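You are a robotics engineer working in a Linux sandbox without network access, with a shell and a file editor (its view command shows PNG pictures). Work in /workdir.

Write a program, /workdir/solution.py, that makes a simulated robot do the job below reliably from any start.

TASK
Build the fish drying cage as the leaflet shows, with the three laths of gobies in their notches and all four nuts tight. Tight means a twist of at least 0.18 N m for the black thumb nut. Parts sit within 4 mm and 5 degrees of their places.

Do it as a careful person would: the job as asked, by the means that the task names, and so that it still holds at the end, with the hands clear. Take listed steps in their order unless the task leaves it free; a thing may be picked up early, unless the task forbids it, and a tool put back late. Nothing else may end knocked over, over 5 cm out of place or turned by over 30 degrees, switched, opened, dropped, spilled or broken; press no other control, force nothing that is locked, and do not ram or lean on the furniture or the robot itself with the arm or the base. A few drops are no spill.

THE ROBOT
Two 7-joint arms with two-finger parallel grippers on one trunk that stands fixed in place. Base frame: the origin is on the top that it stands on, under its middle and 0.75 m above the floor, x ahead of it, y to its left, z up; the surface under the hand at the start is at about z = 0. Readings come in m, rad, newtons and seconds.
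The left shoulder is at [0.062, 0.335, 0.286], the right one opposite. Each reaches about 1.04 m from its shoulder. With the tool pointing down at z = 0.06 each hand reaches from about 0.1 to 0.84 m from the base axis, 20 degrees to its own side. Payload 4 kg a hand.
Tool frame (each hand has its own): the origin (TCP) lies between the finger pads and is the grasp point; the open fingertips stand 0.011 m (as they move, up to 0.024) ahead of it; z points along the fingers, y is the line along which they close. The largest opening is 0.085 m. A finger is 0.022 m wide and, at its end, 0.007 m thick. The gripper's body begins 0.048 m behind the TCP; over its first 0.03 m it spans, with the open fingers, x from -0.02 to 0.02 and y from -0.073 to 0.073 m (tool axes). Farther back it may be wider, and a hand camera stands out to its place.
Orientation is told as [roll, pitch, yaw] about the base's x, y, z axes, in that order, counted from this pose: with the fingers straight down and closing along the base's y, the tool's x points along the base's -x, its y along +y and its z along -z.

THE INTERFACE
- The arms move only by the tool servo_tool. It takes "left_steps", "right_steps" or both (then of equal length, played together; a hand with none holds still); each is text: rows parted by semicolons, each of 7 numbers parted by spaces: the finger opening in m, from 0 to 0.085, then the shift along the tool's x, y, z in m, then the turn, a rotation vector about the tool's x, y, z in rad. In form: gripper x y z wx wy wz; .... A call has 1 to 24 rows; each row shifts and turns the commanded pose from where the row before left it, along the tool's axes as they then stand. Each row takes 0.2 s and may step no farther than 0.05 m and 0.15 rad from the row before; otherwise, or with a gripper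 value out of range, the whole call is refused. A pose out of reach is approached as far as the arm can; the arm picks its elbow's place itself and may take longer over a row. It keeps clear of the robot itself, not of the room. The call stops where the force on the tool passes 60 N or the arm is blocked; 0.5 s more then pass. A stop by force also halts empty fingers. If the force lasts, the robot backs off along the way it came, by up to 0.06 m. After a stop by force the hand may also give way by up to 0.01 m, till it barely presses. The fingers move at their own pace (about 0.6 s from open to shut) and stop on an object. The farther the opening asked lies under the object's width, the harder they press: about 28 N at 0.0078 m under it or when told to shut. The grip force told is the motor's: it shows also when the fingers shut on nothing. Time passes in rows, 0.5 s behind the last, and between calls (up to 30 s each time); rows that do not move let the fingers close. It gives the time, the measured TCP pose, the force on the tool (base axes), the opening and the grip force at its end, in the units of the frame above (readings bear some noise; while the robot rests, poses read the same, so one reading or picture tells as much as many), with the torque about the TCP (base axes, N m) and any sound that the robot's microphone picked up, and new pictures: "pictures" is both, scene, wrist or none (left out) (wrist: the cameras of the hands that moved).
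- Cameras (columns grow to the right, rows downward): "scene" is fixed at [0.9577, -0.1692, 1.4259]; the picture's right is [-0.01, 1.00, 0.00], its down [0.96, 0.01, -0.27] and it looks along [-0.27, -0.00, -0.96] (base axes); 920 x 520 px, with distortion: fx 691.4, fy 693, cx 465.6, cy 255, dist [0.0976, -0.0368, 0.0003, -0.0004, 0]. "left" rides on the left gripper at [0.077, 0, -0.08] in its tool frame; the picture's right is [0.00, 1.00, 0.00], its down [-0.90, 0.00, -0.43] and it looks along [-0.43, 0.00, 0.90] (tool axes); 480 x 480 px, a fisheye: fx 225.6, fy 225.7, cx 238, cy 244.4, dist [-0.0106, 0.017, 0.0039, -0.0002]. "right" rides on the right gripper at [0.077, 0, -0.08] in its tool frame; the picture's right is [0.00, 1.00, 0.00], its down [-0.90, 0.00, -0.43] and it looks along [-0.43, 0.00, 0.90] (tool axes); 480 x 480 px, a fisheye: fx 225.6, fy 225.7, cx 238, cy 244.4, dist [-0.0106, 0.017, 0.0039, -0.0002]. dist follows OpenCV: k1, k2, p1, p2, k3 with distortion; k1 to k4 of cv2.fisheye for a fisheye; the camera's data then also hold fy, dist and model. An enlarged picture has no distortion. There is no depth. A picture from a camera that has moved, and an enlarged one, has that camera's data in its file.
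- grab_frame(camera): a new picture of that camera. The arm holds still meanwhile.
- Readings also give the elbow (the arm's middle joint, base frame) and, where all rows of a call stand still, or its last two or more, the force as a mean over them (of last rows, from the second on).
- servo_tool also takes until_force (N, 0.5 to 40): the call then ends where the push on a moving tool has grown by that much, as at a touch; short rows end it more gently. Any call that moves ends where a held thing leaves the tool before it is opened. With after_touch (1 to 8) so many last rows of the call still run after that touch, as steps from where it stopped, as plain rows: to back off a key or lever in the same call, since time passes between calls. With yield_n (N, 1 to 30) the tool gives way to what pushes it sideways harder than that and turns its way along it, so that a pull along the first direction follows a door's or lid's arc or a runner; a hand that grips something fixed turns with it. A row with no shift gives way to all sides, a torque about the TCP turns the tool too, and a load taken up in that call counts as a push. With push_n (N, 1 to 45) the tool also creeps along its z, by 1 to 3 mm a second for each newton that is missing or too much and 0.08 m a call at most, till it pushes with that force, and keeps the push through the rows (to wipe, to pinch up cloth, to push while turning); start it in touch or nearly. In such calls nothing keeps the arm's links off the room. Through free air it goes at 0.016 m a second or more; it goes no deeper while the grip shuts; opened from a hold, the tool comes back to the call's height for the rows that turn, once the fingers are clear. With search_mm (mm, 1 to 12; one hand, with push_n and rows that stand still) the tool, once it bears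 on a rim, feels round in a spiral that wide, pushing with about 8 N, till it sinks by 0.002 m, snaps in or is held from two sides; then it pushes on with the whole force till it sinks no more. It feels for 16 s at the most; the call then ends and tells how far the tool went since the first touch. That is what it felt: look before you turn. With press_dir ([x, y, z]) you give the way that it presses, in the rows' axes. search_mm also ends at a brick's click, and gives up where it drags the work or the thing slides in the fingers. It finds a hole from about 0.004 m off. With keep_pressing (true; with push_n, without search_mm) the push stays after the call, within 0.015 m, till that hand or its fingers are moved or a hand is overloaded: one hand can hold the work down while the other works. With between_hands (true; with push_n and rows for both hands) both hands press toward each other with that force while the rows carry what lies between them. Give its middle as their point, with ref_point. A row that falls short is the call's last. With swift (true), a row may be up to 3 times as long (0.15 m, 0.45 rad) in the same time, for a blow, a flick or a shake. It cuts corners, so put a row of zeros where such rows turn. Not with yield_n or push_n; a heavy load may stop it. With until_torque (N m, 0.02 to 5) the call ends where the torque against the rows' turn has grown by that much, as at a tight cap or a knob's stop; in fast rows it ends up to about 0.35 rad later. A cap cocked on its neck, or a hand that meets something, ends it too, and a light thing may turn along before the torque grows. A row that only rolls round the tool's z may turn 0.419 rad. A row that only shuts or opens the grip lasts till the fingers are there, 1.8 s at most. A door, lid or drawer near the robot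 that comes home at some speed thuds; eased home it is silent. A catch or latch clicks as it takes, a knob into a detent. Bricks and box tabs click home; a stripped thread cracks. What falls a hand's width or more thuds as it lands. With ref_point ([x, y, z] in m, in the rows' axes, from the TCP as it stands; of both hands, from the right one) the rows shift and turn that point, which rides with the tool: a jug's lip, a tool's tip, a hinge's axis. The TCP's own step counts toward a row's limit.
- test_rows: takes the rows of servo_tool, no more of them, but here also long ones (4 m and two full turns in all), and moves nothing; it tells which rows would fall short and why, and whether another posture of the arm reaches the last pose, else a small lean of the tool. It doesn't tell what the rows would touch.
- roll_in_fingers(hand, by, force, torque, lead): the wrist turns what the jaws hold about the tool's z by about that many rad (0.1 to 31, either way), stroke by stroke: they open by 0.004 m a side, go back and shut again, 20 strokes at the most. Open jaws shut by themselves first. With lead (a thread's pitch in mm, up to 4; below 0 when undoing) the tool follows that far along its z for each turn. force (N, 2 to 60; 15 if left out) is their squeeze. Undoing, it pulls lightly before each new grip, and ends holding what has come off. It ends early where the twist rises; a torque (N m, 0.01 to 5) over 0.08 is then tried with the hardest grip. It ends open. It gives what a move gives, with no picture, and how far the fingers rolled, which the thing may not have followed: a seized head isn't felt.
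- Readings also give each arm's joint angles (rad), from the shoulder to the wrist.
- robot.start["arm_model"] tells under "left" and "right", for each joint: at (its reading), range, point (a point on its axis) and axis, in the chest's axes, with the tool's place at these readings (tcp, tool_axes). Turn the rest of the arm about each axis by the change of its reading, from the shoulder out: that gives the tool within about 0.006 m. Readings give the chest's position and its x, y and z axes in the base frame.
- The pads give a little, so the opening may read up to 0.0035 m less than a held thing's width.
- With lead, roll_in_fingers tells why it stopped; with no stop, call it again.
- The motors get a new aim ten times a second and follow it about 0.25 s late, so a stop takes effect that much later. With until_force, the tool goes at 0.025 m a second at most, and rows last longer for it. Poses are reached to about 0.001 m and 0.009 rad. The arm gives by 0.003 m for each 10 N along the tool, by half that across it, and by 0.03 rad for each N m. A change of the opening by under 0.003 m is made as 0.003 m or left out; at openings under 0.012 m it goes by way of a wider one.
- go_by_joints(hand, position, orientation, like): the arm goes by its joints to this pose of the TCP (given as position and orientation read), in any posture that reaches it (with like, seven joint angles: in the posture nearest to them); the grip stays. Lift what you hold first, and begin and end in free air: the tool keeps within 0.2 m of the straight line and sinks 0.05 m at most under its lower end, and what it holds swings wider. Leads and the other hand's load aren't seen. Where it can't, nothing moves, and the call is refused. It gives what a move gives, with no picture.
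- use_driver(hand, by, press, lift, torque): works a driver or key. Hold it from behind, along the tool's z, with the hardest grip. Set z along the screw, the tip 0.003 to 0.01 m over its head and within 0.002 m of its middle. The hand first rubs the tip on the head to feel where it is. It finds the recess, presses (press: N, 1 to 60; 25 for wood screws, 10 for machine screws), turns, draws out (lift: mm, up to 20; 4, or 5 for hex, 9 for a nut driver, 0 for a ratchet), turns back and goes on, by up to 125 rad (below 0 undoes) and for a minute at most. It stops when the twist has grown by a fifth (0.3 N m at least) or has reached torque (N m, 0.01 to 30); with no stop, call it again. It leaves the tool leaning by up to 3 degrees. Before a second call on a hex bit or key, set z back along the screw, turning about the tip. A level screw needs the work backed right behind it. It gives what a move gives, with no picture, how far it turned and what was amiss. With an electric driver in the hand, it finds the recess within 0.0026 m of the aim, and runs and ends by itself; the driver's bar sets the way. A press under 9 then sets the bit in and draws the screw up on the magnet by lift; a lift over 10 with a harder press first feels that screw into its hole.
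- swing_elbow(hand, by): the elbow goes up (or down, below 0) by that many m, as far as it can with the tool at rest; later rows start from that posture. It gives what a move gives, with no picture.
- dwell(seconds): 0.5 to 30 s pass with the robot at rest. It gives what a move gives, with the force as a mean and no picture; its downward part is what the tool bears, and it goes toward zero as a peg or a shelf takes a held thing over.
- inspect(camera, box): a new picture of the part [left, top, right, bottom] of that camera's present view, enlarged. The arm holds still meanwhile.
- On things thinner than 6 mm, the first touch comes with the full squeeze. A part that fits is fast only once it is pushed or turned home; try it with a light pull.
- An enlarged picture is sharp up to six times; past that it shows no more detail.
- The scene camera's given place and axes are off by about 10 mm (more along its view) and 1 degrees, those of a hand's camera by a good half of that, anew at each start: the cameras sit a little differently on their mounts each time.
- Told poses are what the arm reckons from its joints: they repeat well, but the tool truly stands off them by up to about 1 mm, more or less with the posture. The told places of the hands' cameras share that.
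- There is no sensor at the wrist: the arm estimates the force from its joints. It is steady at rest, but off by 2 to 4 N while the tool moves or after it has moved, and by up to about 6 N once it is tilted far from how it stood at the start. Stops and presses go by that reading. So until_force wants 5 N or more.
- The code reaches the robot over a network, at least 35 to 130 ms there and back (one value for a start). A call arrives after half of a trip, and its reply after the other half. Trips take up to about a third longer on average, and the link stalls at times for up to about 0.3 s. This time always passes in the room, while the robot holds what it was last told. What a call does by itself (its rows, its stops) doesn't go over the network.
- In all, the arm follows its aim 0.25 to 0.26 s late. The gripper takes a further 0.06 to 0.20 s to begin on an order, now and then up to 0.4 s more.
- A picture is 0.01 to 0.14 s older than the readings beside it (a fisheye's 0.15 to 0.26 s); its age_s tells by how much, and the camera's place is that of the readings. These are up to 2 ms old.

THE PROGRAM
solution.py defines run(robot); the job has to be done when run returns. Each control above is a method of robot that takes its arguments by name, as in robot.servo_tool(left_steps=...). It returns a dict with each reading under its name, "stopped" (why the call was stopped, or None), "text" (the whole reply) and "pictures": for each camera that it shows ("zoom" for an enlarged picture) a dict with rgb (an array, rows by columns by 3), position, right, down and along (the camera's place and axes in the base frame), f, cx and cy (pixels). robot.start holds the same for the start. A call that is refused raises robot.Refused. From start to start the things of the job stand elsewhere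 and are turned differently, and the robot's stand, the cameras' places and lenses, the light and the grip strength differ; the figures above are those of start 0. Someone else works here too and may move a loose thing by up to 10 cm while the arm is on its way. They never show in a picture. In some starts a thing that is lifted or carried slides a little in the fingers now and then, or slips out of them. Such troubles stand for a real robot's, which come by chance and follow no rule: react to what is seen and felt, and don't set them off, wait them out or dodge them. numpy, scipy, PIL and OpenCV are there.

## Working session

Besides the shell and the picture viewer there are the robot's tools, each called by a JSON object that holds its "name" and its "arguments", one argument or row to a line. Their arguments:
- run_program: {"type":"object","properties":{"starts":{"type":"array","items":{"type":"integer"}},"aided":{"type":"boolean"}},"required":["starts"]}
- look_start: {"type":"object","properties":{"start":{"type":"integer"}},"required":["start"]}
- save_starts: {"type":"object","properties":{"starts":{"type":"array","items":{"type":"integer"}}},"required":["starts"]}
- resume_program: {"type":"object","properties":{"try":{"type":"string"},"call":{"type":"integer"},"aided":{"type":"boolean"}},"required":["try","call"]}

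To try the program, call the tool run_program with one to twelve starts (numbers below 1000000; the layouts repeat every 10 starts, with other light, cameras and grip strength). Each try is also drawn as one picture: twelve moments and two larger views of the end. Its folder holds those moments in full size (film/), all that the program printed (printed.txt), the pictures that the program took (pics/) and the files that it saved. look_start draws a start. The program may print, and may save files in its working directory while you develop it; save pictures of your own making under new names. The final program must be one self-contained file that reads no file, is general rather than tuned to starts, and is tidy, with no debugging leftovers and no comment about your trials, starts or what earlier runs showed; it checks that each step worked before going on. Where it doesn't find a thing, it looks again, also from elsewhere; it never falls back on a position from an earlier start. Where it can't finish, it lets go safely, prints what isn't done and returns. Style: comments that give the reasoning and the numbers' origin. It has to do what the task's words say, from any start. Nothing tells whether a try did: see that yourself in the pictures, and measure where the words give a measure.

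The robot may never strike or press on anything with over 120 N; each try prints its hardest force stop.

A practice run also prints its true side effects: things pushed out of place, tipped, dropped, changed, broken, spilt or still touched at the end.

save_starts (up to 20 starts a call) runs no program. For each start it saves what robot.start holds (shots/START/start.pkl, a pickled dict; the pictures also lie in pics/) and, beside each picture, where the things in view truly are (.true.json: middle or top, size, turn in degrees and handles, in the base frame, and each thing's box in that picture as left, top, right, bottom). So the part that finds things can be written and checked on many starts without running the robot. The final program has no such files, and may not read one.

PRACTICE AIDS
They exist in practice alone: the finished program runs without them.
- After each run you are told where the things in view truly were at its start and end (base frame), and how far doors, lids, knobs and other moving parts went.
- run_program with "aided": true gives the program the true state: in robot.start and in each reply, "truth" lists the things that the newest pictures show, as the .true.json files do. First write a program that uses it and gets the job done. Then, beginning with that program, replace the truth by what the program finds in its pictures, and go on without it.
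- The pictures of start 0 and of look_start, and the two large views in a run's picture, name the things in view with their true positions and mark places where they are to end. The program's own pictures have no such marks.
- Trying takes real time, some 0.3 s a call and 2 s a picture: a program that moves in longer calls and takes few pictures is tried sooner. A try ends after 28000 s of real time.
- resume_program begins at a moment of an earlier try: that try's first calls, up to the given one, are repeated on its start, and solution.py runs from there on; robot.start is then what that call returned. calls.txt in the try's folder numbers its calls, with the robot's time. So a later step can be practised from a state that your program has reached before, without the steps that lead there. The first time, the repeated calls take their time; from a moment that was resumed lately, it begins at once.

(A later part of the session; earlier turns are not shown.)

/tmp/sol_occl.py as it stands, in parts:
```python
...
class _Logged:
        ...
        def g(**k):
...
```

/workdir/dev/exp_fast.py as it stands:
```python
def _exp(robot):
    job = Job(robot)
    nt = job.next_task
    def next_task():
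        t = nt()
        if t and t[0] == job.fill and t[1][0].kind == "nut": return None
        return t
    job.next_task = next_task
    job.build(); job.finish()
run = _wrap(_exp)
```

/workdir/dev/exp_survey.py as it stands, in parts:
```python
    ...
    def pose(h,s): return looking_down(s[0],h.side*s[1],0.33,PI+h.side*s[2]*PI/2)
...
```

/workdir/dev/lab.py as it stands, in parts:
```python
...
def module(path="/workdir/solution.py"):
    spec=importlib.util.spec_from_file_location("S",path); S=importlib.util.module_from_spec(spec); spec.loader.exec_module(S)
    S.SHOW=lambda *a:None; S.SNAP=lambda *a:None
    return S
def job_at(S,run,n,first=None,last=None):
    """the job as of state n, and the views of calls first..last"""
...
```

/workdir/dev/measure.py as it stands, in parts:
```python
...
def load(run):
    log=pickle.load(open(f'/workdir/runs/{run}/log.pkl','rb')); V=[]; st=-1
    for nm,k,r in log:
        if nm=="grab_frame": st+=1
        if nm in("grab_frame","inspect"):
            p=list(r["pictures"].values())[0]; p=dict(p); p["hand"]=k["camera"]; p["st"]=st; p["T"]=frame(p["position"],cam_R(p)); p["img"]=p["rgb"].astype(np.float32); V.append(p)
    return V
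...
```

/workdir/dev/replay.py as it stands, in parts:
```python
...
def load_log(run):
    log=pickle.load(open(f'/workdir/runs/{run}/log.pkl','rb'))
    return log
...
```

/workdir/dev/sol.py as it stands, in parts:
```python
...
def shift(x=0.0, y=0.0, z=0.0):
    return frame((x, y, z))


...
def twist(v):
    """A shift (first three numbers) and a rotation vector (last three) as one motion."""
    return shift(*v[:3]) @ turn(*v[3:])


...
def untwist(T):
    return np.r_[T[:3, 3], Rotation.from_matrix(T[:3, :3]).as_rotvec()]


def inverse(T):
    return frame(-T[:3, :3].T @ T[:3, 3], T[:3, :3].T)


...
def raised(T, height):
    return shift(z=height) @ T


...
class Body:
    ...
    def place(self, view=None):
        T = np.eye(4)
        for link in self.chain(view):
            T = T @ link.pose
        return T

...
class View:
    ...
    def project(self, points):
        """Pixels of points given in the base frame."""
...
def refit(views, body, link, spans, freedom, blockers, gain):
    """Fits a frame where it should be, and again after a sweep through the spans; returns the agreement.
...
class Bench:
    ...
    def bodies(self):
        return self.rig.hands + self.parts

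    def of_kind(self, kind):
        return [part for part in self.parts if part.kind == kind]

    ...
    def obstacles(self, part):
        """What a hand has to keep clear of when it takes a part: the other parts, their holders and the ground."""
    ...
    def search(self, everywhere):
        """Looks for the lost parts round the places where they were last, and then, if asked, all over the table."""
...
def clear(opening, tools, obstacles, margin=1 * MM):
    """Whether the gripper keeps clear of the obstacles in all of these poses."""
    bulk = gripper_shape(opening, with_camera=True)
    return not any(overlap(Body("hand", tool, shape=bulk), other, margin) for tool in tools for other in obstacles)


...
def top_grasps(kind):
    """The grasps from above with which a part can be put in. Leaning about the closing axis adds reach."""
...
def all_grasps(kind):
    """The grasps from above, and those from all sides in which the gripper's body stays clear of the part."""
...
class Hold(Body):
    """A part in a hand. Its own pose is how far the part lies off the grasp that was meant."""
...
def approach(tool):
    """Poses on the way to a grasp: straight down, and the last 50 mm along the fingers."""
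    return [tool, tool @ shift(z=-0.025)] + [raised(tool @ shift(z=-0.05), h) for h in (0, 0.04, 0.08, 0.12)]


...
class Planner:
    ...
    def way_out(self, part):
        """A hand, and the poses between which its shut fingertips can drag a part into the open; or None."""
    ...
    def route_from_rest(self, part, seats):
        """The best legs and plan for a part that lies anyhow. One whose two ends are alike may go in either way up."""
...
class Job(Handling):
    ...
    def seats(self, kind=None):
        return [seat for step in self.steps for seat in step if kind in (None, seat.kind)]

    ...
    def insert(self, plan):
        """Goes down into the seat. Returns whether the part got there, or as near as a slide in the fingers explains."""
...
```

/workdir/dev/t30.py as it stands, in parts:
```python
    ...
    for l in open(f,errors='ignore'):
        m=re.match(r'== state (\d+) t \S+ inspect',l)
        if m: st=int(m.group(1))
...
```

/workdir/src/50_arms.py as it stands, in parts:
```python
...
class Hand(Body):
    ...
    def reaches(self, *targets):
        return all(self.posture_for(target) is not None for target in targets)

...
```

```bash
cd /workdir && cat src/60_bench.py; sed -n 165,229p src/30_vision.py
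```

```text
# ---------------------------------------------------------------- what stands where

KIT = {"base": 1, "roof": 1, "long panel": 2, "lath": 3, "short panel": 2, "post": 4, "nut": 4}  # largest first
WORK_AREA = ((0.25, -0.72), (0.82, 0.72))  # all that the two hands can reach with the fingers down
SAFE_AREA = ((0.34, -0.6), (0.67, 0.6))  # clear of the leaflet, and 50 mm from the table's far edge
# The leaflet leans on its easel between the robot and the mat's left half: how far ahead it reaches how high (mm).
EASEL = (220, 280), (320, 140)
MAT = 8 * MM  # the kit's mat above the table; the base's measured height corrects it
# Where a hand looks from (x, y to its own side, quarter turns). Turning the camera between pictures lets
# its tilt on the mount be told from the parts' places. The second round is for what the first one misses.
ROUNDS = (((0.56, 0.46, 0), (0.44, 0.40, 1), (0.47, 0.22, -1), (0.56, 0.13, 0)),
          ((0.62, 0.52, 1), (0.38, 0.55, 0), (0.60, 0.30, -1), (0.42, 0.13, 0)))
# How far the parts in the cage may shift from one look to the next (mm and mrad): about half of their play.
PLAY = {"post": (0.3, 0.3, 0, 1, 1, 20), "panel": (0.5, 0.5, 0, 3, 0, 3), "lath": (0.7, 0.5, 0, 5, 0, 3),
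        "roof": (0.7, 0.7, 0, 0, 0, 4), "nut": (0.2, 0.2, 0, 0, 0, 0)}


def within(area, point):
    return ((area[0] <= point[:2]) & (point[:2] <= area[1])).all()


class Bench:
    """The kit's parts as they were last seen."""

    def __init__(self, rig):
        self.rig, self.kit, self.holders, self.base, self.mat = rig, [], [], None, MAT

    @property
    def parts(self):
        return [part for part in self.kit if not part.lost]

    def bodies(self):
        return self.rig.hands + self.parts

    def of_kind(self, kind):
        return [part for part in self.parts if part.kind == kind]

    def resting(self, kind):
        return shift(z=self.mat + {"base": BOARD, "lath": RACK_HEIGHT}.get(kind, 0) * MM)

    def clearance(self, part):
        """The height for an upright part's origin at which it passes over everything, the roof's handle included."""
        return self.base.pose[2, 3] + (ROD_TIP + 25) * MM - part.shape.corners[:, 2].min()

    def obstacles(self, part):
        """What a hand has to keep clear of when it takes a part: the other parts, their holders and the ground."""
        room = Shape()
        lowest = apply(part.place(), part.shape.boxes.reshape(-1, 3))[:, 2].min()
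        room.box((-500, -1500, -100), (1500, 1500, np.clip(lowest, self.mat - MAT, self.mat) / MM))
        for front, height in EASEL:
            room.box((-500, self.base.pose[1, 3] / MM - 20, 0), (front, 1500, height))
        return [Body("room", np.eye(4), shape=room.finish())] + self.all_but(part)

    def all_but(self, part):
        return [other for other in self.parts + self.holders if other is not part]

    def room(self, spot, part):
        """Roughly how far a spot on the table is from everything but this part."""
        return min(np.linalg.norm(spot - other.place()[:2, 3]) - other.shape.reach for other in self.all_but(part))

    def free_spot(self, hand, part):
        """The tool's pose that stands the part in its hand on the emptiest spot nearby."""
        spots = np.array(list(itertools.product(np.arange(0.42, 0.63, 0.05), hand.side * np.arange(0, 0.51, 0.05))))
        here = apply(part.place(), part.shape.corners)
        return shift(*max(spots, key=lambda spot: self.room(spot, part)) - here[:, :2].mean(0), -here[:, 2].min()) @ hand.pose

    def survey(self):
        """Calibrates the hand cameras and finds the whole kit."""
        rig, views = self.rig, []
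        rig.play({hand: hand.poses_along([raised(hand.aim, 0.36 - hand.aim[2, 3])], 0.045) for hand in rig.hands})
        for hand in rig.hands:
            rig.take_posture(hand, looking_down(0.52, hand.side * 0.33, 0.36, PI))
        for stations in ROUNDS:
            for pair in zip(stations, stations[::-1]):  # the hands go the same way, so they stay far apart
                poses = [looking_down(x, hand.side * y, LOOKOUT, PI + hand.side * k * PI / 2)
                         for hand, (x, y, k) in zip(rig.hands, pair)]
                rig.play({hand: hand.poses_along([pose], 0.045) + [pose] * 2 for hand, pose in zip(rig.hands, poses)})
                views += [rig.look(hand) for hand in rig.hands]
            if stations is ROUNDS[0]:
                views += [view for hand in rig.hands for view in self.see_fingers(hand, views)]
            whole = [view for view in views if view.fisheye is not None]
            for kind, count in KIT.items():
                missing = count - len(self.of_kind(kind))
                if missing:
                    self.kit += find(whole, kind, self.resting(kind), WORK_AREA, missing, self.bodies())
                if kind in ("roof", "nut"):  # after the two boards, and after all parts
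                    self.calibrate(views)
            if len(self.kit) == sum(KIT.values()):
                break
        if not self.base:
            raise Trouble("the base is not to be seen")
        self.add_holders()
        for part in self.kit:
            part.first_place = part.pose[:3, 3]
        for kind, count in KIT.items():
            for _ in range(count - len(self.of_kind(kind))):
                self.kit.append(Part(kind, self.base.pose))
                self.kit[-1].lose()

    def add_holders(self):
        """The pegs, stands and rack are where the parts first stood; the rack is under the middle lath."""
        laths = self.of_kind("lath")
        laths = sorted(laths, key=lambda lath: sum(np.linalg.norm(lath.pose[:3, 3] - other.pose[:3, 3]) for other in laths))
        for part in laths[:1] + self.of_kind("post") + self.of_kind("short panel") + self.of_kind("long panel"):
            self.holders.append(Body("holder", upright(part.pose), shape=holder_shape(part.kind)))

    def see_fingers(self, hand, views):
        """Finds a camera's place on its hand from the open fingers; the task sheet gives it to about 6 mm."""
        own = [view for view in views if view.camera is hand.camera]
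        sweep(own, [hand], hand.camera, (18, 18, 22, 0, 0, 0), [], step=1.3)
        fit(own, [hand], {hand.camera: (6, 6, 6, 12, 12, 12)}, [], (1.5, 1, 0.7, 0.5))
        pads = [[(x, way * (WIDE / 2 + 3 * MM), z) for x in (-0.011, 0.011) for z in (-0.026, 0.011)] for way in (1, -1)]
        close = [self.rig.zoom(hand, apply(hand.pose, pad)) for pad in pads]
        fit(own + close, [hand], {hand.camera: (6, 6, 6, 12, 12, 12)}, [], (0.7, 0.5, 0.3))
        return close

    def calibrate(self, views):
        """Fits the cameras' mounts and all parts together; the arms' own reckoning may be off a little, too."""
        freedom = {part: play_of(part, 3, 30, 3 if part.kind in ("base", "lath") else 1, 2) for part in self.parts}
        freedom.update({hand.camera: (1, 1, 1, 10, 10, 10) for hand in self.rig.hands})
        freedom.update({view.stance: (0.3, 0.3, 0.3, 1, 1, 1) for view in views})
        fit(views, self.bodies(), freedom, self.bodies(), (1.5, 1, 0.7, 0.5, 0.3))
        for self.base in self.of_kind("base"):
            self.mat = self.base.pose[2, 3] - BOARD * MM

    def look_round(self, centre, margin):
        """Whole and enlarged pictures of a spot from five sides, taken by the nearer hand unless a load is in its view."""
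        rig, views = self.rig, []
        hand = min(rig.hands, key=lambda hand: np.linalg.norm(centre[:2] - hand.shoulder[:2]) + 0.3 * bool(hand.load))
        rig.park(rig.other(hand))
        height = hand.lookout if hand.load else EMPTY_CLEARANCE + 0.02
        hand.grip = hand.grip if hand.load else WIDE
        # The hand circles where the arm is neither folded nor stretched, with the camera on the outside.
        out = centre[:2] - hand.shoulder[:2]
        middle = hand.shoulder[:2] + unit(out) * np.clip(np.linalg.norm(out), 0.42, 0.58)
        # No two sides of a pentagon are parallel, so every line is seen with parallax by some pair.
        for yaw in hand.bearing(shift(*centre)) + PI + 2 * PI * np.arange(-2, 3) / 5:
            rig.travel(hand, hand.within_reach(looking_down(*middle, height, yaw) @ shift(0.04)), height)
            views += [rig.look(hand), rig.zoom(hand, centre, margin)]
        return self.steadied([view for view in views if view])

    def steadied(self, views):
        """With the wrist wound far, the told pose is off by up to 1 mm and 7 mrad; the known parts correct that."""
        fit(views, self.parts, {view.stance: (1, 1, 1, 4, 4, 4) for view in views}, self.bodies(), (1.5, 1, 0.7, 0.5))
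        return views

    def locate_cage(self, views, cage, slide, give=0):
        """Fits the base with all that stands on it, known to within slide (mm); returns how well it then agrees.

        Each part that goes in nudges the others, so with pictures from several places they may give, too.
        """
        sweep(views, cage, self.base, (slide, slide, 0, 0, 0, 5 * slide), self.bodies(), step=max(0.7, slide / 6))
        fit(views, cage, {self.base: (1, 1, 0, 0, 0, 3)}, self.bodies(), (0.7, 0.5, 0.3))
        for post in cage if give > 1 else ():
            if post.kind == "post":
                refit(views, post, post, (0, 0, 0, 0, 0, 200), (0.5, 0.5, 0, 2, 2, 50), self.bodies(), 0.02)
        if give:
            freedom = {part: give * np.array(PLAY.get(part.kind, PLAY["panel"])) for part in cage}
            fit(views, cage, {**freedom, self.base: (1, 1, 0.3, 0, 0, 3)}, self.bodies(), (1.0, 0.7, 0.5, 0.3)[give < 2:])
        shares, counts = np.array([agreement(views, body, self.bodies()) for body in cage]).T
        note("   base %.2f" % (shares @ counts / max(counts.sum(), 1)), self.base.pose[:3, 3] * 1e3, round(heading(self.base.pose) * 1e3))  # DEBUG
        return shares @ counts / max(counts.sum(), 1)

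    def try_cage(self, views, cage, slide, give, least):
        """Locates the cage, or leaves all as it was booked if less than that share of it agrees."""
        before = [part.pose for part in cage]
        if self.locate_cage(views, cage, slide, give) > least:
            return True
        for part, pose in zip(cage, before):
            part.pose = pose
        return False

    def find_cage(self, cage):
        """Looks round the cage, which may have been bumped or moved, and returns the pictures."""
        before = self.base.pose
        views = self.look_round(before[:3, 3], 0.16)
        if self.try_cage(views, cage, 8, 2, 0.55):
            return views
        whole, area = [view for view in views if view.fisheye is not None], (before[:2, 3] - 0.15, before[:2, 3] + 0.15)
        for kind, height in (("base", 0), ("roof", POST_HEIGHT * MM)):
            for pose in proposals(whole, kind, shift(z=before[2, 3] + height), area, 3, self.rig.hands):
                # The board looks the same after half a turn; it will have been turned by less.
                spin = wrap(2 * (heading(pose) - heading(before))) / 2
                self.base.pose = shift(*pose[:2, 3], before[2, 3]) @ turn(z=heading(before) + spin)
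                if self.try_cage(views, cage, 8, 2, 0.55):
                    return views
        self.base.pose = before
        raise Trouble("the base is not to be seen")

    def review(self, views, centre):
        """What falls may push other loose parts aside or knock them over."""
        for part in self.parts:
            near = np.linalg.norm(apply(part.pose, part.shape.middle) - centre) < 0.25
            if near and part.parent is None and part is not self.base:
                share, count = agreement(views, part, self.bodies())
                if count > 60 and share < FOUND:
                    others = [body for body in self.bodies() if body is not part]
                    _, pose = best_fit(views, part.kind, [part.pose] + leanings(part), others)
                    part.pose = part.pose if pose is None else pose
                    note("   review", part.kind, "%.2f -> %.2f" % (share, agreement(views, part, self.bodies())[0]))  # DEBUG
                    if agreement(views, part, self.bodies())[0] < 0.5:
                        part.lose()

    def settle(self, part):
        """Heights are seen to about 3 mm only; a part that comes so near the table, the mat or a board rests on it."""
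        levels = self.mat + np.array([-MAT / MM, 0, ROOF_THICKNESS, BOARD, BOARD + POST_HEIGHT + ROOF_THICKNESS]) * MM
        gap = min(apply(part.pose, part.shape.points)[:, 2].min() - levels, key=abs)
        if abs(gap) < 3 * MM and part.kind != "lath":  # a lath rests on its fish
            part.pose = raised(part.pose, -gap)

    def ours(self, point):
        """What lies far from the kit is someone else's, and what shows on the leaflet is a picture."""
        aside = point[1] - self.base.pose[1, 3]
        return abs(aside) < 0.62 and not (aside > 0 and point[0] < EASEL[1][0] * MM - 0.03)

    def identify(self, views, centre):
        """Takes a close look at what these pictures show of the lost parts; returns whether that found one."""
        lost = {part.kind: part for part in self.kit if part.lost}
        guesses = [(*find_stray(views, centre, kind, self.bodies(), [part.pose]), part) for kind, part in lost.items()]
        for share, pose, part in sorted(guesses, key=lambda guess: -guess[0]):
            note(self.rig.count(), "guess", part.kind, "%.2f" % share, pose is not None and pose[:3, 3] * 1e3)  # DEBUG
            if share > SURE and self.ours(pose[:3, 3]):
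                middle = apply(pose, part.shape.middle)
                close = self.look_round(middle, part.shape.reach + 0.01)
                share, pose = find_stray(close, middle, part.kind, self.bodies(), [pose])
                note(self.rig.count(), "close", part.kind, "%.2f" % share, pose is not None and (apply(pose, part.shape.middle) * 1e3, round(np.degrees(np.arccos(np.clip(pose[2, 2], -1, 1))))))  # DEBUG
                if share > FOUND:
                    part.pose, part.lost = pose @ FLIPS[part.kind] if part.kind in FLIPS and pose[2, 2] < 0 else pose, False
                    self.settle(part)
                    SHOW(self, close[1::2], [part], "found")  # DEBUG
                    return True
        return False

    def search(self, everywhere):
        """Looks for the lost parts round the places where they were last, and then, if asked, all over the table."""
        places = [apply(part.pose, part.shape.middle)[:2] for part in self.kit if part.lost]
        if places and everywhere:
            grid = np.array(list(itertools.product((0.42, 0.62), np.arange(-0.6, 0.61, 0.24))))
            places += list(grid[np.argsort(np.linalg.norm(grid - places[0], axis=1))])
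        for place in places:
            if any(part.lost for part in self.kit):
                centre = np.r_[place, 0.04]
                views = self.look_round(centre, 0.18)
                self.review(views, centre)
                while self.identify(views, centre):
                    pass
        step = np.zeros(len(moved))
        for tolerance in (3, 2, 1.5, 1, 1, 1):  # reweighting lets wrong matches drop out
            w = weight / (1 + ((offset - J @ step) / tolerance) ** 2)
            step = np.linalg.solve(J.T @ (w[:, None] * J) + np.diag(stiffness), J.T @ (w * offset) - stiffness * moved)
        for link, part in zip(links, step.reshape(-1, 6)):
            link.pose = link.pose @ twist(part)


def sweep(views, bodies, link, spans, blockers, step=0.7):
    """Tries a whole grid of poses of one frame and takes the best: it can't be caught by a nearby wrong edge.

    spans (mm and mrad) bound the grid, and step (mm) is about how far the edges move from one try to the next.
    """
    found = contours(views, bodies, blockers)
    if not found:
        return
    J = np.vstack([c.jacobian([link]) for c in found])
    scale = np.concatenate([c.scale for c in found])
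    weight = np.concatenate([np.sqrt(c.weight) for c in found])
    spans = np.array(spans) * MM
    travel = spans * np.percentile(np.abs(J) / scale[:, None], 85, axis=0)
    counts = np.minimum(np.ceil(travel / (step * MM)), 16).astype(int)
    grid = np.array(list(itertools.product(*(np.arange(-n, n + 1) * s / max(n, 1) for n, s in zip(counts, spans)))))
    reach = min((np.abs(J) @ spans).max(), 150)
    tables = []
    for c in found:
        g = np.clip(c.strength(reach)[1] / FAINT - 1, 0, 3) / 3
        g = maximum_filter1d(g, max(1, int(step * MM * np.median(c.scale) / c.STEP)), axis=1)
        tables.append(g - gaussian_filter1d(g, 4 * MM * np.median(c.scale) / c.STEP, axis=1))  # no gain from clutter
    table = np.vstack(tables)
    some = np.arange(0, len(J), int(np.ceil(len(J) / (600 if len(grid) < 1e5 else 250))))
    middle, scores = table.shape[1] // 2, []
    for chunk in np.array_split(grid, len(grid) // 2000 + 1):
        index = np.clip(np.rint(chunk @ J[some].T / Contour.STEP) + middle, 0, 2 * middle).astype(int)
        scores.append(table[some, index] @ weight[some])
    link.pose = link.pose @ twist(grid[np.concatenate(scores).argmax()])


def agreement(views, body, blockers):
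    """The share of a body's visible outline that has an edge within 0.5 mm (or 1 pixel), and its point count."""
    hits = total = count = 0
    for c in contours(views, [body], blockers):
        offset, strength = c.nearest_edges(0.3 * MM)
        weight = np.sqrt(c.weight)
        hits += weight @ ((np.abs(offset) < np.maximum(1.0, 0.5 * MM * c.scale)) & (strength > FAINT))
        total += weight.sum()
        count += len(c)
    return hits / max(total, 1e-9), count


def refit(views, body, link, spans, freedom, blockers, gain):
    """Fits a frame where it should be, and again after a sweep through the spans; returns the agreement.

    The swept pose is kept only if it agrees better by gain, since one viewpoint leaves depth vague.
    """
    first, results = link.pose, []
    for far in (False, True):
        link.pose = first
        if far:
            sweep(views, [body], link, spans, blockers, step=1.2)
        fit(views, [body], {link: freedom}, blockers, (1.0, 0.7, 0.5, 0.3))
        results.append((agreement(views, body, blockers)[0], link.pose))
    note("   refit %.2f %.2f" % (results[0][0], results[1][0]), *(untwist(inverse(first) @ T) * 1e3 for _, T in results))  # DEBUG
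    share, link.pose = results[int(results[1][0] > results[0][0] + gain)]
    return share
```

```bash
cd /workdir && python - <<'EOF'
import glob, json
seen={}
for f in sorted(glob.glob('shots/*/pics/*.true.json')+glob.glob('shots/*/*.true.json')):
    s=int(f.split('/')[1]); 
    j=json.load(open(f))
    L=j if isinstance(j,list) else j.get('things',j)
    for t in L:
        if 'drying cage leaflet' in str(t.get('name','')):
            seen.setdefault(s%10,{k:v for k,v in t.items() if k not in('box',)})
for k in sorted(seen): print(k,seen[k])
EOF
cat dev/lab.py | head -60; cat dev/slides.py | head -40; cat dev/holds.py | head -50
```

```text
"""dev: load the current sources, a state and the views of a run"""
import sys; sys.path.insert(0,'/workdir/dev')
from replay import *
import importlib.util, os
def module(path="/workdir/solution.py"):
    spec=importlib.util.spec_from_file_location("S",path); S=importlib.util.module_from_spec(spec); spec.loader.exec_module(S)
    S.SHOW=lambda *a:None; S.SNAP=lambda *a:None
    return S
def job_at(S,run,n,first=None,last=None):
    """the job as of state n, and the views of calls first..last"""
    rp=Replay(run); job=S.Job(rp); S._load(job,pickle.load(open(f'/workdir/runs/{run}/state{n:04d}.pkl','rb')))
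    V={}; rig=job.rig
    if first:
        rp.i=first-3
        for name,k,r in rp.log[first-2:last+1]:
            if "refused" in r: rp.i+=1; continue
            r=rig.call(name,**k)
            if name in("grab_frame","inspect") and k["camera"]!="scene" and rp.i>=first:
                V[rp.i]=rig.view(rig.hands[k["camera"]=="right"],list(r["pictures"].values())[0])
    return job,V
import sys; sys.path.insert(0,'/workdir/dev')
from replay import *
import glob,collections
from scipy.spatial.transform import Rotation
N=collections.Counter(); F=collections.defaultdict(list)
for d in sorted(glob.glob('/workdir/runs/'+sys.argv[1]+'*')):
    run=d.split('/')[-1]
    try: log=load_log(run)
    except Exception: continue
    held={}; ev=[]; picks=0
    for i,(nm,k,r) in enumerate(log):
        if 'left_opening' not in r: continue
        for h in ('left','right'):
            st=k.get(h+'_steps'); ask=float(st.split(';')[-1].split()[0]) if st else None
            p=np.array(r[h+'_position']); R=Rotation.from_euler('xyz',r[h+'_orientation']).as_matrix()@np.diag([-1,1,-1]); o=r[h+'_opening']
            T=r.get('truth') or []
            if ask==0 and o>0.004 and r[h+'_gripper_force']>5 and h not in held:
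                c=[x for x in T if np.linalg.norm(np.array(x['centre'])-p)<0.1 and abs((R.T@(np.array(x['centre'])-p))[1])<0.014 and any(w in x['name'] for w in('post','panel','lath','nut','roof'))]
                if c:
                    x=min(c,key=lambda x:np.linalg.norm((R.T@(np.array(x['centre'])-p))[:2])); held[h]=[x['name'],R.T@(np.array(x['centre'])-p),r['t'],i]; N[x['name']]+=1; picks+=1; F[x['name']].append(r[h+'_gripper_force'])
                continue
            if h not in held: continue
            if ask or nm=='roll_in_fingers': del held[h]; continue
            name,rel,t0,i0=held[h]
            if o<0.003 or 'left the tool' in (r.get('stopped') or '') and st: ev.append(f"{name.split()[0] if 'panel' in name else name.split()[-1] if 'lath' not in name else 'lath'} OUT@{r['t']-t0:.0f}s(p{picks})"); del held[h]; continue
            c=[R.T@(np.array(x['centre'])-p) for x in T if x['name']==name]
            if not c or st is None: continue
            new=min(c,key=lambda v:np.linalg.norm(v-rel))
            if np.linalg.norm(new-rel)>0.04: continue
            if new[2]-rel[2]>0.0028 and not r.get('stopped') and 'until_force' not in k or new[2]-rel[2]>0.004: ev.append(f"{name.split()[0] if 'panel' in name else name.split()[-1] if 'lath' not in name else 'lath'} {(new[2]-rel[2])*1e3:.0f}@{r['t']-t0:.0f}s(p{picks})")
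            held[h][1]=new
    print(run[:3],run[9:],picks,'; '.join(ev)) if ev else None
print(N,{k:np.percentile(v,[0,50,100]).round() for k,v in F.items()})
import sys; sys.path.insert(0,'/workdir/dev')
from replay import *
import re,glob
from scipy.spatial.transform import Rotation
np.set_printoptions(precision=1,suppress=True,linewidth=200)
NAME={'post':'post','short panel':'short','long panel':'long','lath':'lath','roof':'roof','nut':'nut'}
def rel(log,i,hand,kind):
    for j in range(i,i-12,-1):
        if 'left_position' in log[j][2]: r=log[j][2]; break
    p=np.array(r[hand+'_position']); Rm=Rotation.from_euler('xyz',r[hand+'_orientation']).as_matrix()@np.diag([-1,1,-1])
    for j in range(i,i-5,-1):
        t=[x for x in log[j][2].get('truth') or [] if NAME[kind] in x['name'] and np.linalg.norm(np.array(x['centre'])-p)<0.09]
        if t: return Rm.T@(np.array(t[0]['centre'])-p)*1e3,t[0]['tilt']
    return np.full(3,np.nan),None
for f in sorted(glob.glob('/workdir/runs/'+sys.argv[1]+'*/notes.txt')):
    run=f.split('/')[-2]; log=None
    for l in open(f):
        m=re.search(r'pick (.*?) (left|right) share',l)
        if m: kind,hand=m.groups()
        m=re.search(r'#(\d+) +held share.*-> \[(.*)\]',l)
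        if m: i0=int(m.group(1)); h0=np.array(m.group(2).split(),float)
        m=re.search(r'#(\d+) far share ([\d.]+) \[(.*?)\]',l)
        if m:
            i=int(m.group(1)); h=np.array(m.group(3).split(),float); log=log or load_log(run)
            a,_=rel(log,i0,hand,kind); b,tilt=rel(log,i,hand,kind)
            if np.abs(h-h0)[[0,2]].max()>1.5 or abs(h-h0)[4]>20 or np.nanmax(np.r_[np.abs(b-a)[[0,2]],0])>2: print(run,i,kind,'est',(h-h0)[[0,2,4]],'true',(b-a)[[0,2]],tilt)
```

```bash
cd /workdir && ls runs | cut -c1-3 | uniq -c | tr '\n' ' '; echo; python dev/slides.py 0[34] 2>&1 | tail -70; python - <<'EOF'
import sys; sys.path.insert(0,'/workdir/dev')
from replay import *
import glob
seen={}
for d in sorted(glob.glob('/workdir/runs/041*')+glob.glob('/workdir/runs/039*')):
    run=d.split('/')[-1]; s=int(run[9:])%10
    if s in seen: continue
    for nm,k,r in load_log(run):
        for t in r.get('truth') or []:
            if 'drying cage leaflet' in t['name']: seen.setdefault(s,t)
for k in sorted(seen): print(k,{a:b for a,b in seen[k].items() if a not in ('box','boxes','name')})
EOF
```

```text
      1 002       1 003       1 005       1 006       1 007      12 008       2 009       2 010       4 011       1 012       1 013      12 014       8 015      12 016      10 017      12 018      12 019      12 020       1 021       1 022      12 023       1 024       1 025       1 026       1 027       1 028       1 029       1 030       1 031       1 032       1 033      12 034       1 035       1 036      10 037       1 038      11 039      12 040      12 041 
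032 106 17 lath 9@4s(p6)
037 202 20 long 22@4s(p8); lath 7@8s(p10); lath 7@8s(p11)
037 209 21 long 4@9s(p8); lath OUT@5s(p11)
037 213 31 post 3@8s(p4); long 5@32s(p8); long OUT@7s(p11); long 4@22s(p12); long 6@24s(p15)
039 226 13 short OUT@5s(p6); roof 5@8s(p13)
039 230 12 short 13@4s(p5); short 6@9s(p5)
041 323 4 post 24@8s(p4); post OUT@110s(p4)
041 324 13 roof 7@8s(p13)
041 326 12 roof 4@18s(p12)
041 327 13 post 3@9s(p4); short 5@9s(p5); lath 6@16s(p11)
041 329 13 post 4@6s(p1); short 4@8s(p5); short 17@4s(p6); roof OUT@5s(p12)
041 347 12 post 10@4s(p1); lath 7@8s(p10)
Counter({'grooved post': 149, 'lath of gobies': 107, 'black thumb nut': 90, 'long gauze panel': 80, 'short gauze panel': 65, 'cage roof': 36}) {'long gauze panel': array([20., 26., 43.]), 'lath of gobies': array([20., 29., 45.]), 'grooved post': array([20., 29., 45.]), 'cage roof': array([21., 29., 45.]), 'black thumb nut': array([24., 30., 43.]), 'short gauze panel': array([19., 27., 42.])}
```

```bash
cd /workdir && cat dev/replay.py; nproc; free -g | head -2; python - <<'EOF'
import sys; sys.path.insert(0,'/workdir/dev')
from replay import *
import glob
names={}
for d in sorted(glob.glob('/workdir/runs/041*')):
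    run=d.split('/')[-1]; s=int(run[9:])%10
    for nm,k,r in load_log(run):
        for t in r.get('truth') or []:
            names.setdefault(t['name'],{}).setdefault(s,t)
print(list(names))
for n in names:
    if 'leaf' in n:
        for s,t in sorted(names[n].items()): print(n,s,t)
EOF
grep -l "leaflet" -r shots | head; grep -h "far share" runs/04[1]*/notes.txt runs/03[79]*/notes.txt | awk '{print $4}' | sort -n | uniq -c | tr '\n' ';'
```

```text
"""dev: load logs, replay them, draw overlays"""
import sys, pickle, importlib, cv2, numpy as np, glob
sys.path.insert(0,'/workdir/dev')
def load_log(run):
    log=pickle.load(open(f'/workdir/runs/{run}/log.pkl','rb'))
    return log
def unpack(r):
    r=dict(r)
    if r.get("pictures"): r["pictures"]={c:dict(p,rgb=cv2.imdecode(p["rgb"],1)) for c,p in r["pictures"].items()}
    return r
class End(BaseException): pass
class Replay:
    class Refused(Exception): pass
    def __init__(s,run,stop=None):
        s.log=load_log(run); s.start=unpack(s.log[0][2]); s.i=0; s.stop=stop
    def __getattr__(s,name):
        def g(**k):
            s.i+=1
            if s.i>=len(s.log) or (s.stop and s.i>s.stop): raise End(f"end at {s.i}")
            n,kk,r=s.log[s.i]
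            if n!=name: raise End(f"diverged at {s.i}: {name} vs {n}")
            if "refused" in r: raise s.Refused(r["refused"])
            return unpack(r)
        return g
def views_of(S,run,stop=None):
    """all views of a log, with a rig"""
    log=load_log(run); rp=Replay(run); rig=S.Rig(rp); V=[]
    for n,k,r in log[1:stop]:
        if "refused" in r: rp.i+=1; continue
        r=rig.call(n,**k)
        if n in("grab_frame","inspect") and k["camera"]!="scene":
            h=rig.hands[k["camera"]=="right"]; v=rig.view(h,list(r["pictures"].values())[0]); v.index=rp.i; V.append(v)
    return rig,V
def draw(S,view,bodies,blockers,up=1.5,label=""):
    im=cv2.resize(view.rgb.astype(np.uint8),None,fx=up,fy=up,interpolation=cv2.INTER_CUBIC)
    for c in S.contours([view],bodies,blockers):
        off,st=c.nearest_edges(0.3e-3); ok=(np.abs(off)<np.maximum(1,0.5e-3*c.scale))&(st>S.FAINT)
        for u,cr,o in zip(c.pixels,c.crease,ok):
            cv2.circle(im,tuple(int(a) for a in np.round(((u+.5)*up-.5)*16)),14,((0,255,0) if not cr else (0,200,255)) if o else (255,0,0),-1,cv2.LINE_AA,4)
    cv2.putText(im,label,(4,16),0,.5,(255,0,255),1)
    return im
def sheet(ims,out,cols=3):
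    ims=list(ims); h=max(i.shape[0] for i in ims); w=max(i.shape[1] for i in ims)
    ims=[np.pad(i,((0,h-i.shape[0]),(0,w-i.shape[1]),(0,0))) for i in ims]
    while len(ims)%cols: ims.append(ims[0]*0)
    cv2.imwrite(out,np.vstack([np.hstack(ims[i:i+cols]) for i in range(0,len(ims),cols)])[...,::-1])
2
               total        used        free      shared  buff/cache   available
Mem:               3           0           0           0           3           3
['grooved post', 'long gauze panel', 'short gauze panel', 'lath of gobies', 'cage roof', 'black thumb nut']
      2 0.72;      1 0.74;      2 0.80;      2 0.81;      2 0.82;      4 0.83;      5 0.84;     12 0.85;      9 0.86;      5 0.87;      3 0.88;      4 0.89;      4 0.91;      8 0.92;     15 0.93;     17 0.94;     20 0.95;     27 0.96;     49 0.97;     68 0.98;     86 0.99;    102 1.00;
```

```bash
cd /workdir && ./build.sh dev/exp_fast.py && cat > dev/t40.py <<'EOF'
import sys; sys.path.insert(0,'/workdir/dev')
from lab import *
S=module(); np.set_printoptions(precision=1,suppress=True,linewidth=200)
job,V=job_at(S,'041_start323',168,187,192)
v=[v for v in V.values() if v.fisheye is not None][0]
from scipy.optimize import least_squares
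for px,z in (((50,357),0.266),((227,285),0),((253,30),0)):
    u=np.array(px)/1.25
    r=least_squares(lambda p:v.project(np.r_[p,z])[0]-u,[0.3,0.1]); print(px,r.x*1e3,z)
job,V=job_at(S,'041_start323',292)
post=[p for p in job.bench.kit if p.strayed][0]; print(post.pose[:3]*1e3)
import time
for easel in (S.EASEL,[(320-0.45*(h-40),h) for h in range(40,281,40)],[(330-0.45*(h-30),h) for h in range(30,281,30)]):
    S.EASEL=easel; t=time.time()
    legs,plan=job.planner.route_from_rest(post,[s for s in job.seats('post') if not s.plan])
    print(easel,[(h.name,(post.pose@g.pose)[:3,3]*1e3,(post.pose@g.pose)[:3,2],g.cost) for h,g in legs],round(time.time()-t,1))
    w=job.planner.way_out(post); print('  drag',w and (w[0].name,w[1][:3,3]*1e3,w[2][:3,3]*1e3))
EOF
python dev/t40.py 2>&1 | tail -20; grep -n "EASEL" src/*.py; grep -n "def overlap" -A32 src/45_stray.py src/40_search.py | cut -d- -f3- | head -50
```

```text
2550 solution.py
(50, 357) [ 131.1 -143.4] 0.266
(227, 285) [ 285.2 -169.7] 0
(253, 30) [340.7 263.6] 0
[[   2.8  999.   -45.1  353.6]
 [  -1.2   45.1  999.  -148.9]
 [1000.    -2.7    1.4   11.5]]
((220, 280), (320, 140)) [] 1.1
  drag None
[(320.0, 40), (302.0, 80), (284.0, 120), (266.0, 160), (248.0, 200), (230.0, 240), (212.0, 280)] [] 0.5
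  drag ('right', array([350.6, -70. ,  45.1]), array([350.6, -30. ,  45.1]))
[(330.0, 30), (316.5, 60), (303.0, 90), (289.5, 120), (276.0, 150), (262.5, 180), (249.0, 210), (235.5, 240), (222.0, 270)] [] 0.8
  drag ('right', array([350.6, -70. ,  45.1]), array([350.6, -30. ,  45.1]))
src/60_bench.py:9:EASEL = (220, 280), (320, 140)
src/60_bench.py:52:        for front, height in EASEL:
src/60_bench.py:216:        return abs(aside) < 0.62 and not (aside > 0 and point[0] < EASEL[1][0] * MM - 0.03)
src/40_search.py:112:def overlap(a, b, margin=0.0):
    """Whether any box of one body reaches into a box of the other, by the separating axis test."""
    T = inverse(a.place()) @ b.place()
    if np.linalg.norm(apply(T, b.shape.middle) - a.shape.middle) > a.shape.reach + b.shape.reach + margin:
        return False
    own, other = np.eye(3), T[:3, :3].T
    axes = np.vstack([own, other, np.cross(own[:, None], other[None]).reshape(-1, 3)])
    axes = unit(axes[np.linalg.norm(axes, axis=1) > 0.05])
    spread_a = np.ptp(a.shape.boxes, axis=1) / 2 @ np.abs(own @ axes.T)
    spread_b = np.ptp(b.shape.boxes, axis=1) / 2 @ np.abs(other @ axes.T)
    apart = (a.shape.boxes.mean(1) @ axes.T)[:, None] - (apply(T, b.shape.boxes.mean(1)) @ axes.T)[None]
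    return bool((np.abs(apart) < spread_a[:, None] + spread_b[None] + margin).all(2).any())


def standing(body):
    """Whether a part is the right way up, to within the 0.3 rad that a panel can lean in its stand."""
    return body.place()[2, 2] > 0.95


def play_of(body, slide, spin, lift=0.0, tilt=0.0):
    """Bounds for a resting part's pose (mm and mrad), in level axes; a standing panel leans in its stand."""
    bounds = np.array([slide, slide, lift, tilt, tilt, spin], float)
    if body.kind == "nut" and abs(body.place()[2, 2]) > 0.95:
        bounds[5] = 0
    if "panel" in body.kind and standing(body):
        bounds[[1, 3]] = 2 * slide, 20 if lift else 45 * slide
    return bounds


SURE = 0.62  # a part agrees with 0.7 to 0.95 of its outline where it is, and with under 0.6 elsewhere


def lay_on(views, body, blockers, slide):
```

```bash
cd /workdir && cat > dev/t41.py <<'EOF'
import sys; sys.path.insert(0,'/workdir/dev')
from lab import *
import collections
S=module(); np.set_printoptions(precision=1,suppress=True,linewidth=200)
job,V=job_at(S,'041_start323',292)
post=[p for p in job.bench.kit if p.strayed][0]
S.EASEL=[(330-0.55*(h-30),h) for h in range(30,281,30)]
obs=job.bench.obstacles(post)
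for margin in (1e-3,-5e-3):
  C=collections.Counter()
  for g in S.all_grasps('post'):
    tool=post.pose@g.pose
    if tool[2,2]>-0.45: continue
    ground,*things=obs
    bad=[o.kind for o in things if not S.clear(g.snug,S.approach(tool),[o],margin)]+['ground']*(not S.clear(g.snug,S.approach(tool),[ground]))
    C[tuple(bad)]+=1
    if not bad or (margin<0 and tool[2,2]<-0.99): print(margin,tool[:3,3]*1e3,(tool[:3,2]*10),tool[:3,0]*10,bad,[h.reaches(tool,S.raised(tool,0.04)) for h in job.rig.hands])
  print(C)
EOF
python dev/t41.py 2>&1 | tail -70; sed -n 1,110p src/50_arms.py
```

```text
Counter({('base', 'ground'): 36, ('ground',): 26, ('base', 'post', 'ground'): 4, ('roof', 'ground'): 2})
-0.005 [ 352.8 -128.9   26.5] [ -0.   0. -10.] [-0.5 10.   0. ] ['ground'] [True, True]
-0.005 [ 352.8 -128.9   26.5] [ -0.   0. -10.] [  0.5 -10.   -0. ] ['ground'] [True, True]
-0.005 [ 352.8 -128.9   32.5] [ -0.   0. -10.] [-0.5 10.   0. ] ['ground'] [True, True]
-0.005 [ 352.8 -128.9   32.5] [ -0.   0. -10.] [  0.5 -10.   -0. ] ['ground'] [True, True]
-0.005 [ 351.7 -103.9   26.5] [ -0.   0. -10.] [-0.5 10.   0. ] ['ground'] [True, True]
-0.005 [ 351.7 -103.9   26.5] [ -0.   0. -10.] [  0.5 -10.   -0. ] ['ground'] [True, True]
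-0.005 [ 351.7 -103.9   32.5] [ -0.   0. -10.] [-0.5 10.   0. ] ['ground'] [True, True]
-0.005 [ 351.7 -103.9   32.5] [ -0.   0. -10.] [  0.5 -10.   -0. ] ['ground'] [True, True]
-0.005 [350.7 -82.   26.5] [ -0.   0. -10.] [-0.5 10.   0. ] ['ground'] [True, True]
-0.005 [350.7 -82.   26.5] [ -0.   0. -10.] [  0.5 -10.   -0. ] ['ground'] [True, True]
-0.005 [350.7 -82.   32.5] [ -0.   0. -10.] [-0.5 10.   0. ] ['ground'] [True, True]
-0.005 [350.7 -82.   32.5] [ -0.   0. -10.] [  0.5 -10.   -0. ] ['ground'] [True, True]
-0.005 [349.6 -59.   26.6] [ -0.   0. -10.] [-0.5 10.   0. ] ['ground'] [True, True]
-0.005 [349.6 -59.   26.6] [ -0.   0. -10.] [  0.5 -10.   -0. ] ['ground'] [True, True]
-0.005 [349.6 -59.   32.6] [ -0.   0. -10.] [-0.5 10.   0. ] ['ground'] [True, True]
-0.005 [349.6 -59.   32.6] [ -0.   0. -10.] [  0.5 -10.   -0. ] ['ground'] [True, True]
-0.005 [348.5 -34.   26.6] [ -0.   0. -10.] [-0.5 10.   0. ] ['ground'] [True, True]
-0.005 [348.5 -34.   26.6] [ -0.   0. -10.] [  0.5 -10.   -0. ] ['ground'] [True, True]
-0.005 [348.5 -34.   32.6] [ -0.   0. -10.] [-0.5 10.   0. ] ['ground'] [True, True]
-0.005 [348.5 -34.   32.6] [ -0.   0. -10.] [  0.5 -10.   -0. ] ['ground'] [True, True]
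Counter({('ground',): 64, ('base', 'post', 'ground'): 4})


# ---------------------------------------------------------------- arms

# Elbow up, forearm and upper arm in one upright plane, the wrist's roll in the middle of its range. With the
# fingers down that is at a yaw of 180 degrees, with the camera on the far side.
POSTURE = np.array([0, 0.5, 0, 1.4, 0, 1.3, 0])
WIDE = 0.085
EMPTY_CLEARANCE = 0.25  # the TCP's height at which empty fingers pass over everything
LOOKOUT = 0.33  # the TCP's height for looking round


class Trouble(Exception):
    """A step did not work out."""


class Hand(Body):
    """A gripper: its measured pose, the pose it was last sent to, its camera and its arm's kinematics."""

    def __init__(self, name, start):
        super().__init__("hand", np.eye(4), shape=gripper_shape(WIDE))
        self.name, self.side, self.grip = name, 1 if name == "left" else -1, WIDE
        self.load = None  # the Hold of what it carries
        model, chest = start["arm_model"][name], frame(start["chest position"], np.array(start["chest axes"]).T)
        self.zero, self.limits = np.array(model["at"]), np.array(model["range"])
        self.pivots, self.axes = apply(chest, model["point"]), unit(np.array(model["axis"]) @ chest[:3, :3].T)
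        self.tool_at_zero = chest @ frame(model["tcp"], np.array(model["tool_axes"]).T)
        self.shoulder = self.pivots[1]
        self.update(start)
        self.aim = self.pose
        # The camera's told place differs from the task sheet's only where that exceeds one reading's noise.
        off = untwist(inverse(self.pose @ MOUNT) @ camera_frame(start["pictures"][name]))
        self.told = MOUNT @ twist(off * (np.abs(off) > np.array([2, 2, 1, 8, 8, 8]) * MM))
        self.camera = Body("camera", self.told, self)

    def update(self, reply):
        def reading(key):
            return np.array(reply[f"{self.name}_{key}"], float)

        self.pose = frame(reading("position"), Rotation.from_euler("xyz", reading("orientation")).as_matrix()) @ DOWN
        self.force, self.moment = reading("force"), reading("moment")  # DEBUG
        self.joints = reading("joint angles")
        self.opening, self.squeeze = float(reading("opening")), float(reading("gripper_force"))
        self.shape = gripper_shape(self.opening)

    @property
    def lookout(self):
        """A height at which the hand passes over everything, with any part hanging from it."""
        return LOOKOUT + 0.07 * bool(self.load)

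    def bearing(self, pose):
        """The direction from the shoulder to a pose, seen from above."""
        return np.arctan2(*(pose[:2, 3] - self.shoulder[:2])[::-1])

    def forward(self, joints):
        """The tool's pose at these joint angles, and a point on each joint's axis with its direction."""
        T, points, axes = np.eye(4), [], []
        for pivot, axis, angle in zip(self.pivots, self.axes, joints - self.zero):
            points.append(apply(T, pivot))
            axes.append(T[:3, :3] @ axis)
            T = T @ shift(*pivot) @ turn(*(axis * angle)) @ shift(*-pivot)
        return T @ self.tool_at_zero, np.array(points), np.array(axes)

    def posture_for(self, target, any_roll=False):
        """Joint angles near POSTURE that put the tool at a pose, or None if it is out of reach."""
        q = POSTURE.copy()
        bearing = self.bearing(target)
        q[0], q[6] = -self.side * bearing, -self.side * wrap(heading(target) - bearing)
        # The elbow keeps 0.3 rad from straight, where the arm could no longer correct outward.
        margin = np.array([0.1, 0.1, 0.1, 0.1, 0.1, 0.06, -PI if any_roll else 0.35])
        low, high = self.limits[:, 0] + margin + (0, 0, 0, 0.17, 0, 0, 0), self.limits[:, 1] - margin
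        for _ in range(40):
            T, points, axes = self.forward(q)
            miss = np.r_[target[:3, 3] - T[:3, 3], 0.3 * Rotation.from_matrix(target[:3, :3] @ T[:3, :3].T).as_rotvec()]
            if np.linalg.norm(miss) < 0.5 * MM:
                return q
            J = np.c_[np.cross(axes, T[:3, 3] - points), 0.3 * axes].T
            step = J.T @ np.linalg.solve(J @ J.T + 2e-4 * np.eye(6), miss)
            q = np.clip(q + step * min(1, 0.4 / np.abs(step).max()), low, high)
        return None

    def reaches(self, *targets):
        return all(self.posture_for(target) is not None for target in targets)

    def within_reach(self, target):
        """The pose, with the fingers leaning outward, and then drawn inward, as little as the arm needs to get there."""
        out = unit(target[:2, 3] - self.shoulder[:2])
        for lean, back in [(lean, 0) for lean in (0, 0.1, 0.2, 0.3, 0.45)] + [(0.3, back) for back in (0.04, 0.08, 0.12, 0.2)]:
            pose = shift(*-back * out) @ frame(target[:3, 3], turn(lean * out[1], -lean * out[0])[:3, :3] @ target[:3, :3])
            if self.posture_for(pose, any_roll=True) is not None:
                return pose
        return target

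    def poses_along(self, targets, stride):
        """The pose after each row on straight lines through the targets, easing in and out of every leg."""
        poses, here = [], self.aim
        for target in targets:
            yaws = [0, 0]
            if np.linalg.norm(untwist(inverse(here) @ target)[3:]) > 0.6:
                # A large turn is counted so that the wrist never rolls through the end of its range.
                wound = -self.side * self.joints[6] / 2 if np.allclose(here[:3, :3], self.aim[:3, :3], atol=0.3) else 0
                yaws = [self.bearing(T) + near + wrap(heading(T) - self.bearing(T) - near)
                        for T, near in ((here, wound), (target, 0))]
            leans = [turn(z=-yaw) @ frame(axes=T[:3, :3]) for yaw, T in zip(yaws, (here, target))]
            lean = untwist(inverse(leans[0]) @ leans[1])[3:]
            way = target[:3, 3] - here[:3, 3]
            rows = max(np.linalg.norm(way) / stride, (abs(yaws[1] - yaws[0]) + np.linalg.norm(lean)) / 0.145, 1e-3)
            speed = np.ones(int(np.ceil(rows))) if rows <= 2 else np.r_[0.5, np.ones(int(np.ceil(rows)) - 1), 0.5]
            for s in np.cumsum(speed) / speed.sum():
                yaw = yaws[0] + s * (yaws[1] - yaws[0])
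```

```bash
cd /workdir && grep -n "obstacles(" src/*.py && grep -n "^FOUND" src/*.py && cat dev/ed.py && cat > dev/t42.py <<'EOF'
"""offline: the hold's depth from several starts, against the truth"""
import sys; sys.path.insert(0,'/workdir/dev')
from lab import *
import re,glob,time
from scipy.spatial.transform import Rotation
S=module(); S.note=lambda *a:None
np.set_printoptions(precision=2,suppress=True,linewidth=200)
NAME={'post':'post','short panel':'short','long panel':'long','lath':'lath','roof':'roof','nut':'nut'}
def rel(log,i,hand,kind):
    for j in range(i,i-12,-1):
        if 'left_position' in log[j][2]: r=log[j][2]; break
    p=np.array(r[hand+'_position']); Rm=Rotation.from_euler('xyz',r[hand+'_orientation']).as_matrix()@np.diag([-1,1,-1])
    for j in range(i,i-5,-1):
        t=[x for x in log[j][2].get('truth') or [] if NAME[kind] in x['name'] and np.linalg.norm(np.array(x['centre'])-p)<0.1]
        if t: return min((Rm.T@(np.array(x['centre'])-p)*1e3 for x in t),key=lambda v:np.hypot(*v[:2]))
    return np.full(3,np.nan)
import replay, functools
replay.load_log=functools.lru_cache(1)(replay.load_log)
for f in sorted(sum((glob.glob('/workdir/runs/'+a+'*/notes.txt') for a in sys.argv[1:]),[])):
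    run=f.split('/')[-2]; log=replay.load_log(run); fresh=False
    for l in open(f):
        m=re.search(r'== state (\d+)',l)
        if m: st=int(m.group(1)); fresh=False
        m=re.search(r'pick (.*?) (left|right) share.*\[(.*?)\]$',l)
        if m: kind,hand=m.groups()[:2]; pos=np.array(m.group(3).split(),float)/1e3; fresh=1
        m=re.search(r'#(\d+) +held share.*-> \[(.*)\]',l)
        if m: i0=int(m.group(1)); h0=np.array(m.group(2).split(),float); fresh=fresh==1 and 2
        m=re.search(r'#(\d+) far share ([\d.]+) \[(.*?)\]',l)
        if m and fresh==2 and kind!='nut':
            fresh=False; i=int(m.group(1))
            j=i
            while log[j][0]!='grab_frame': j-=1
            job,V=job_at(S,run,st,i0,i0); H=job.rig.hands[hand=='right']
            part=min(job.bench.of_kind(kind),key=lambda p:np.linalg.norm(p.place()[:3,3]-pos))
            g=min(S.top_grasps(kind),key=lambda g:np.abs(part.place()@g.pose-H.pose).sum()); k=job.bench.kit.index(part)
            if np.abs(part.place()@g.pose-H.pose).max()>0.2: continue
            job,V=job_at(S,run,st,j,i); H=job.rig.hands[hand=='right']; part=job.bench.kit[k]
            H.load=hold=S.Hold(H,part,g); first=S.twist(h0/1e3); views=list(V.values())
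            spans=(2,0,10,0,80,0) if kind in('post','roof') else (0,0,10,0,0,0); out=[]
            for d in (0,18,-16):
                hold.pose=first@S.shift(z=d/1e3)
                for _ in range(2): sh=S.refit(views,part,hold,spans,(0.3,0.2,1,3,2,2),job.bench.bodies(),0.02)
                out+=[sh,S.untwist(S.inverse(first)@hold.pose)[2]*1e3]
            print(run,i,NAME[kind],'true %.1f'%(rel(log,i,hand,kind)-rel(log,i0,hand,kind))[2],*('%.2f'%x for x in out),flush=True)
EOF
(OMP_NUM_THREADS=1 timeout 500 python dev/t42.py 041 > dev/h41.txt 2>&1 &) ; OMP_NUM_THREADS=1 timeout 500 python dev/t42.py 039 037_start202 037_start213 > dev/h39.txt 2>&1; sleep 5; wc -l dev/h41.txt dev/h39.txt; tail -3 dev/h41.txt
```

```text
src/60_bench.py:47:    def obstacles(self, part):
src/70_plan.py:221:        tool, (ground, *things) = part.place() @ grasp.pose, self.bench.obstacles(part)
src/70_plan.py:228:        points, obstacles = apply(part.place(), part.shape.points), self.bench.obstacles(part)
src/75_hands.py:110:        hand.grip = grasp.opening if clear(grasp.opening, approach(goal), bench.obstacles(part)) else grasp.snug
src/45_stray.py:200:FOUND = 0.72  # seen from all round, a part agrees with 0.75 to 0.95 of its outline, and clutter with under 0.7
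def sub(path,a,b,n=1):
    path='/workdir/src/'+path if '/' not in path else path
    s=open(path).read(); assert s.count(a)>=1,(path,a); open(path,'w').write(s.replace(a,b) if n==0 else s.replace(a,b,n))
  136 dev/h41.txt
  159 dev/h39.txt
  295 total
041_start347 465 lath true 6.4 0.97 7.62 0.99 6.80 0.98 5.44
041_start347 503 lath true -0.4 1.00 -0.07 0.82 5.92 0.99 -1.00
041_start347 589 roof true 0.6 0.96 -0.23 0.90 0.92 0.96 -0.07
```

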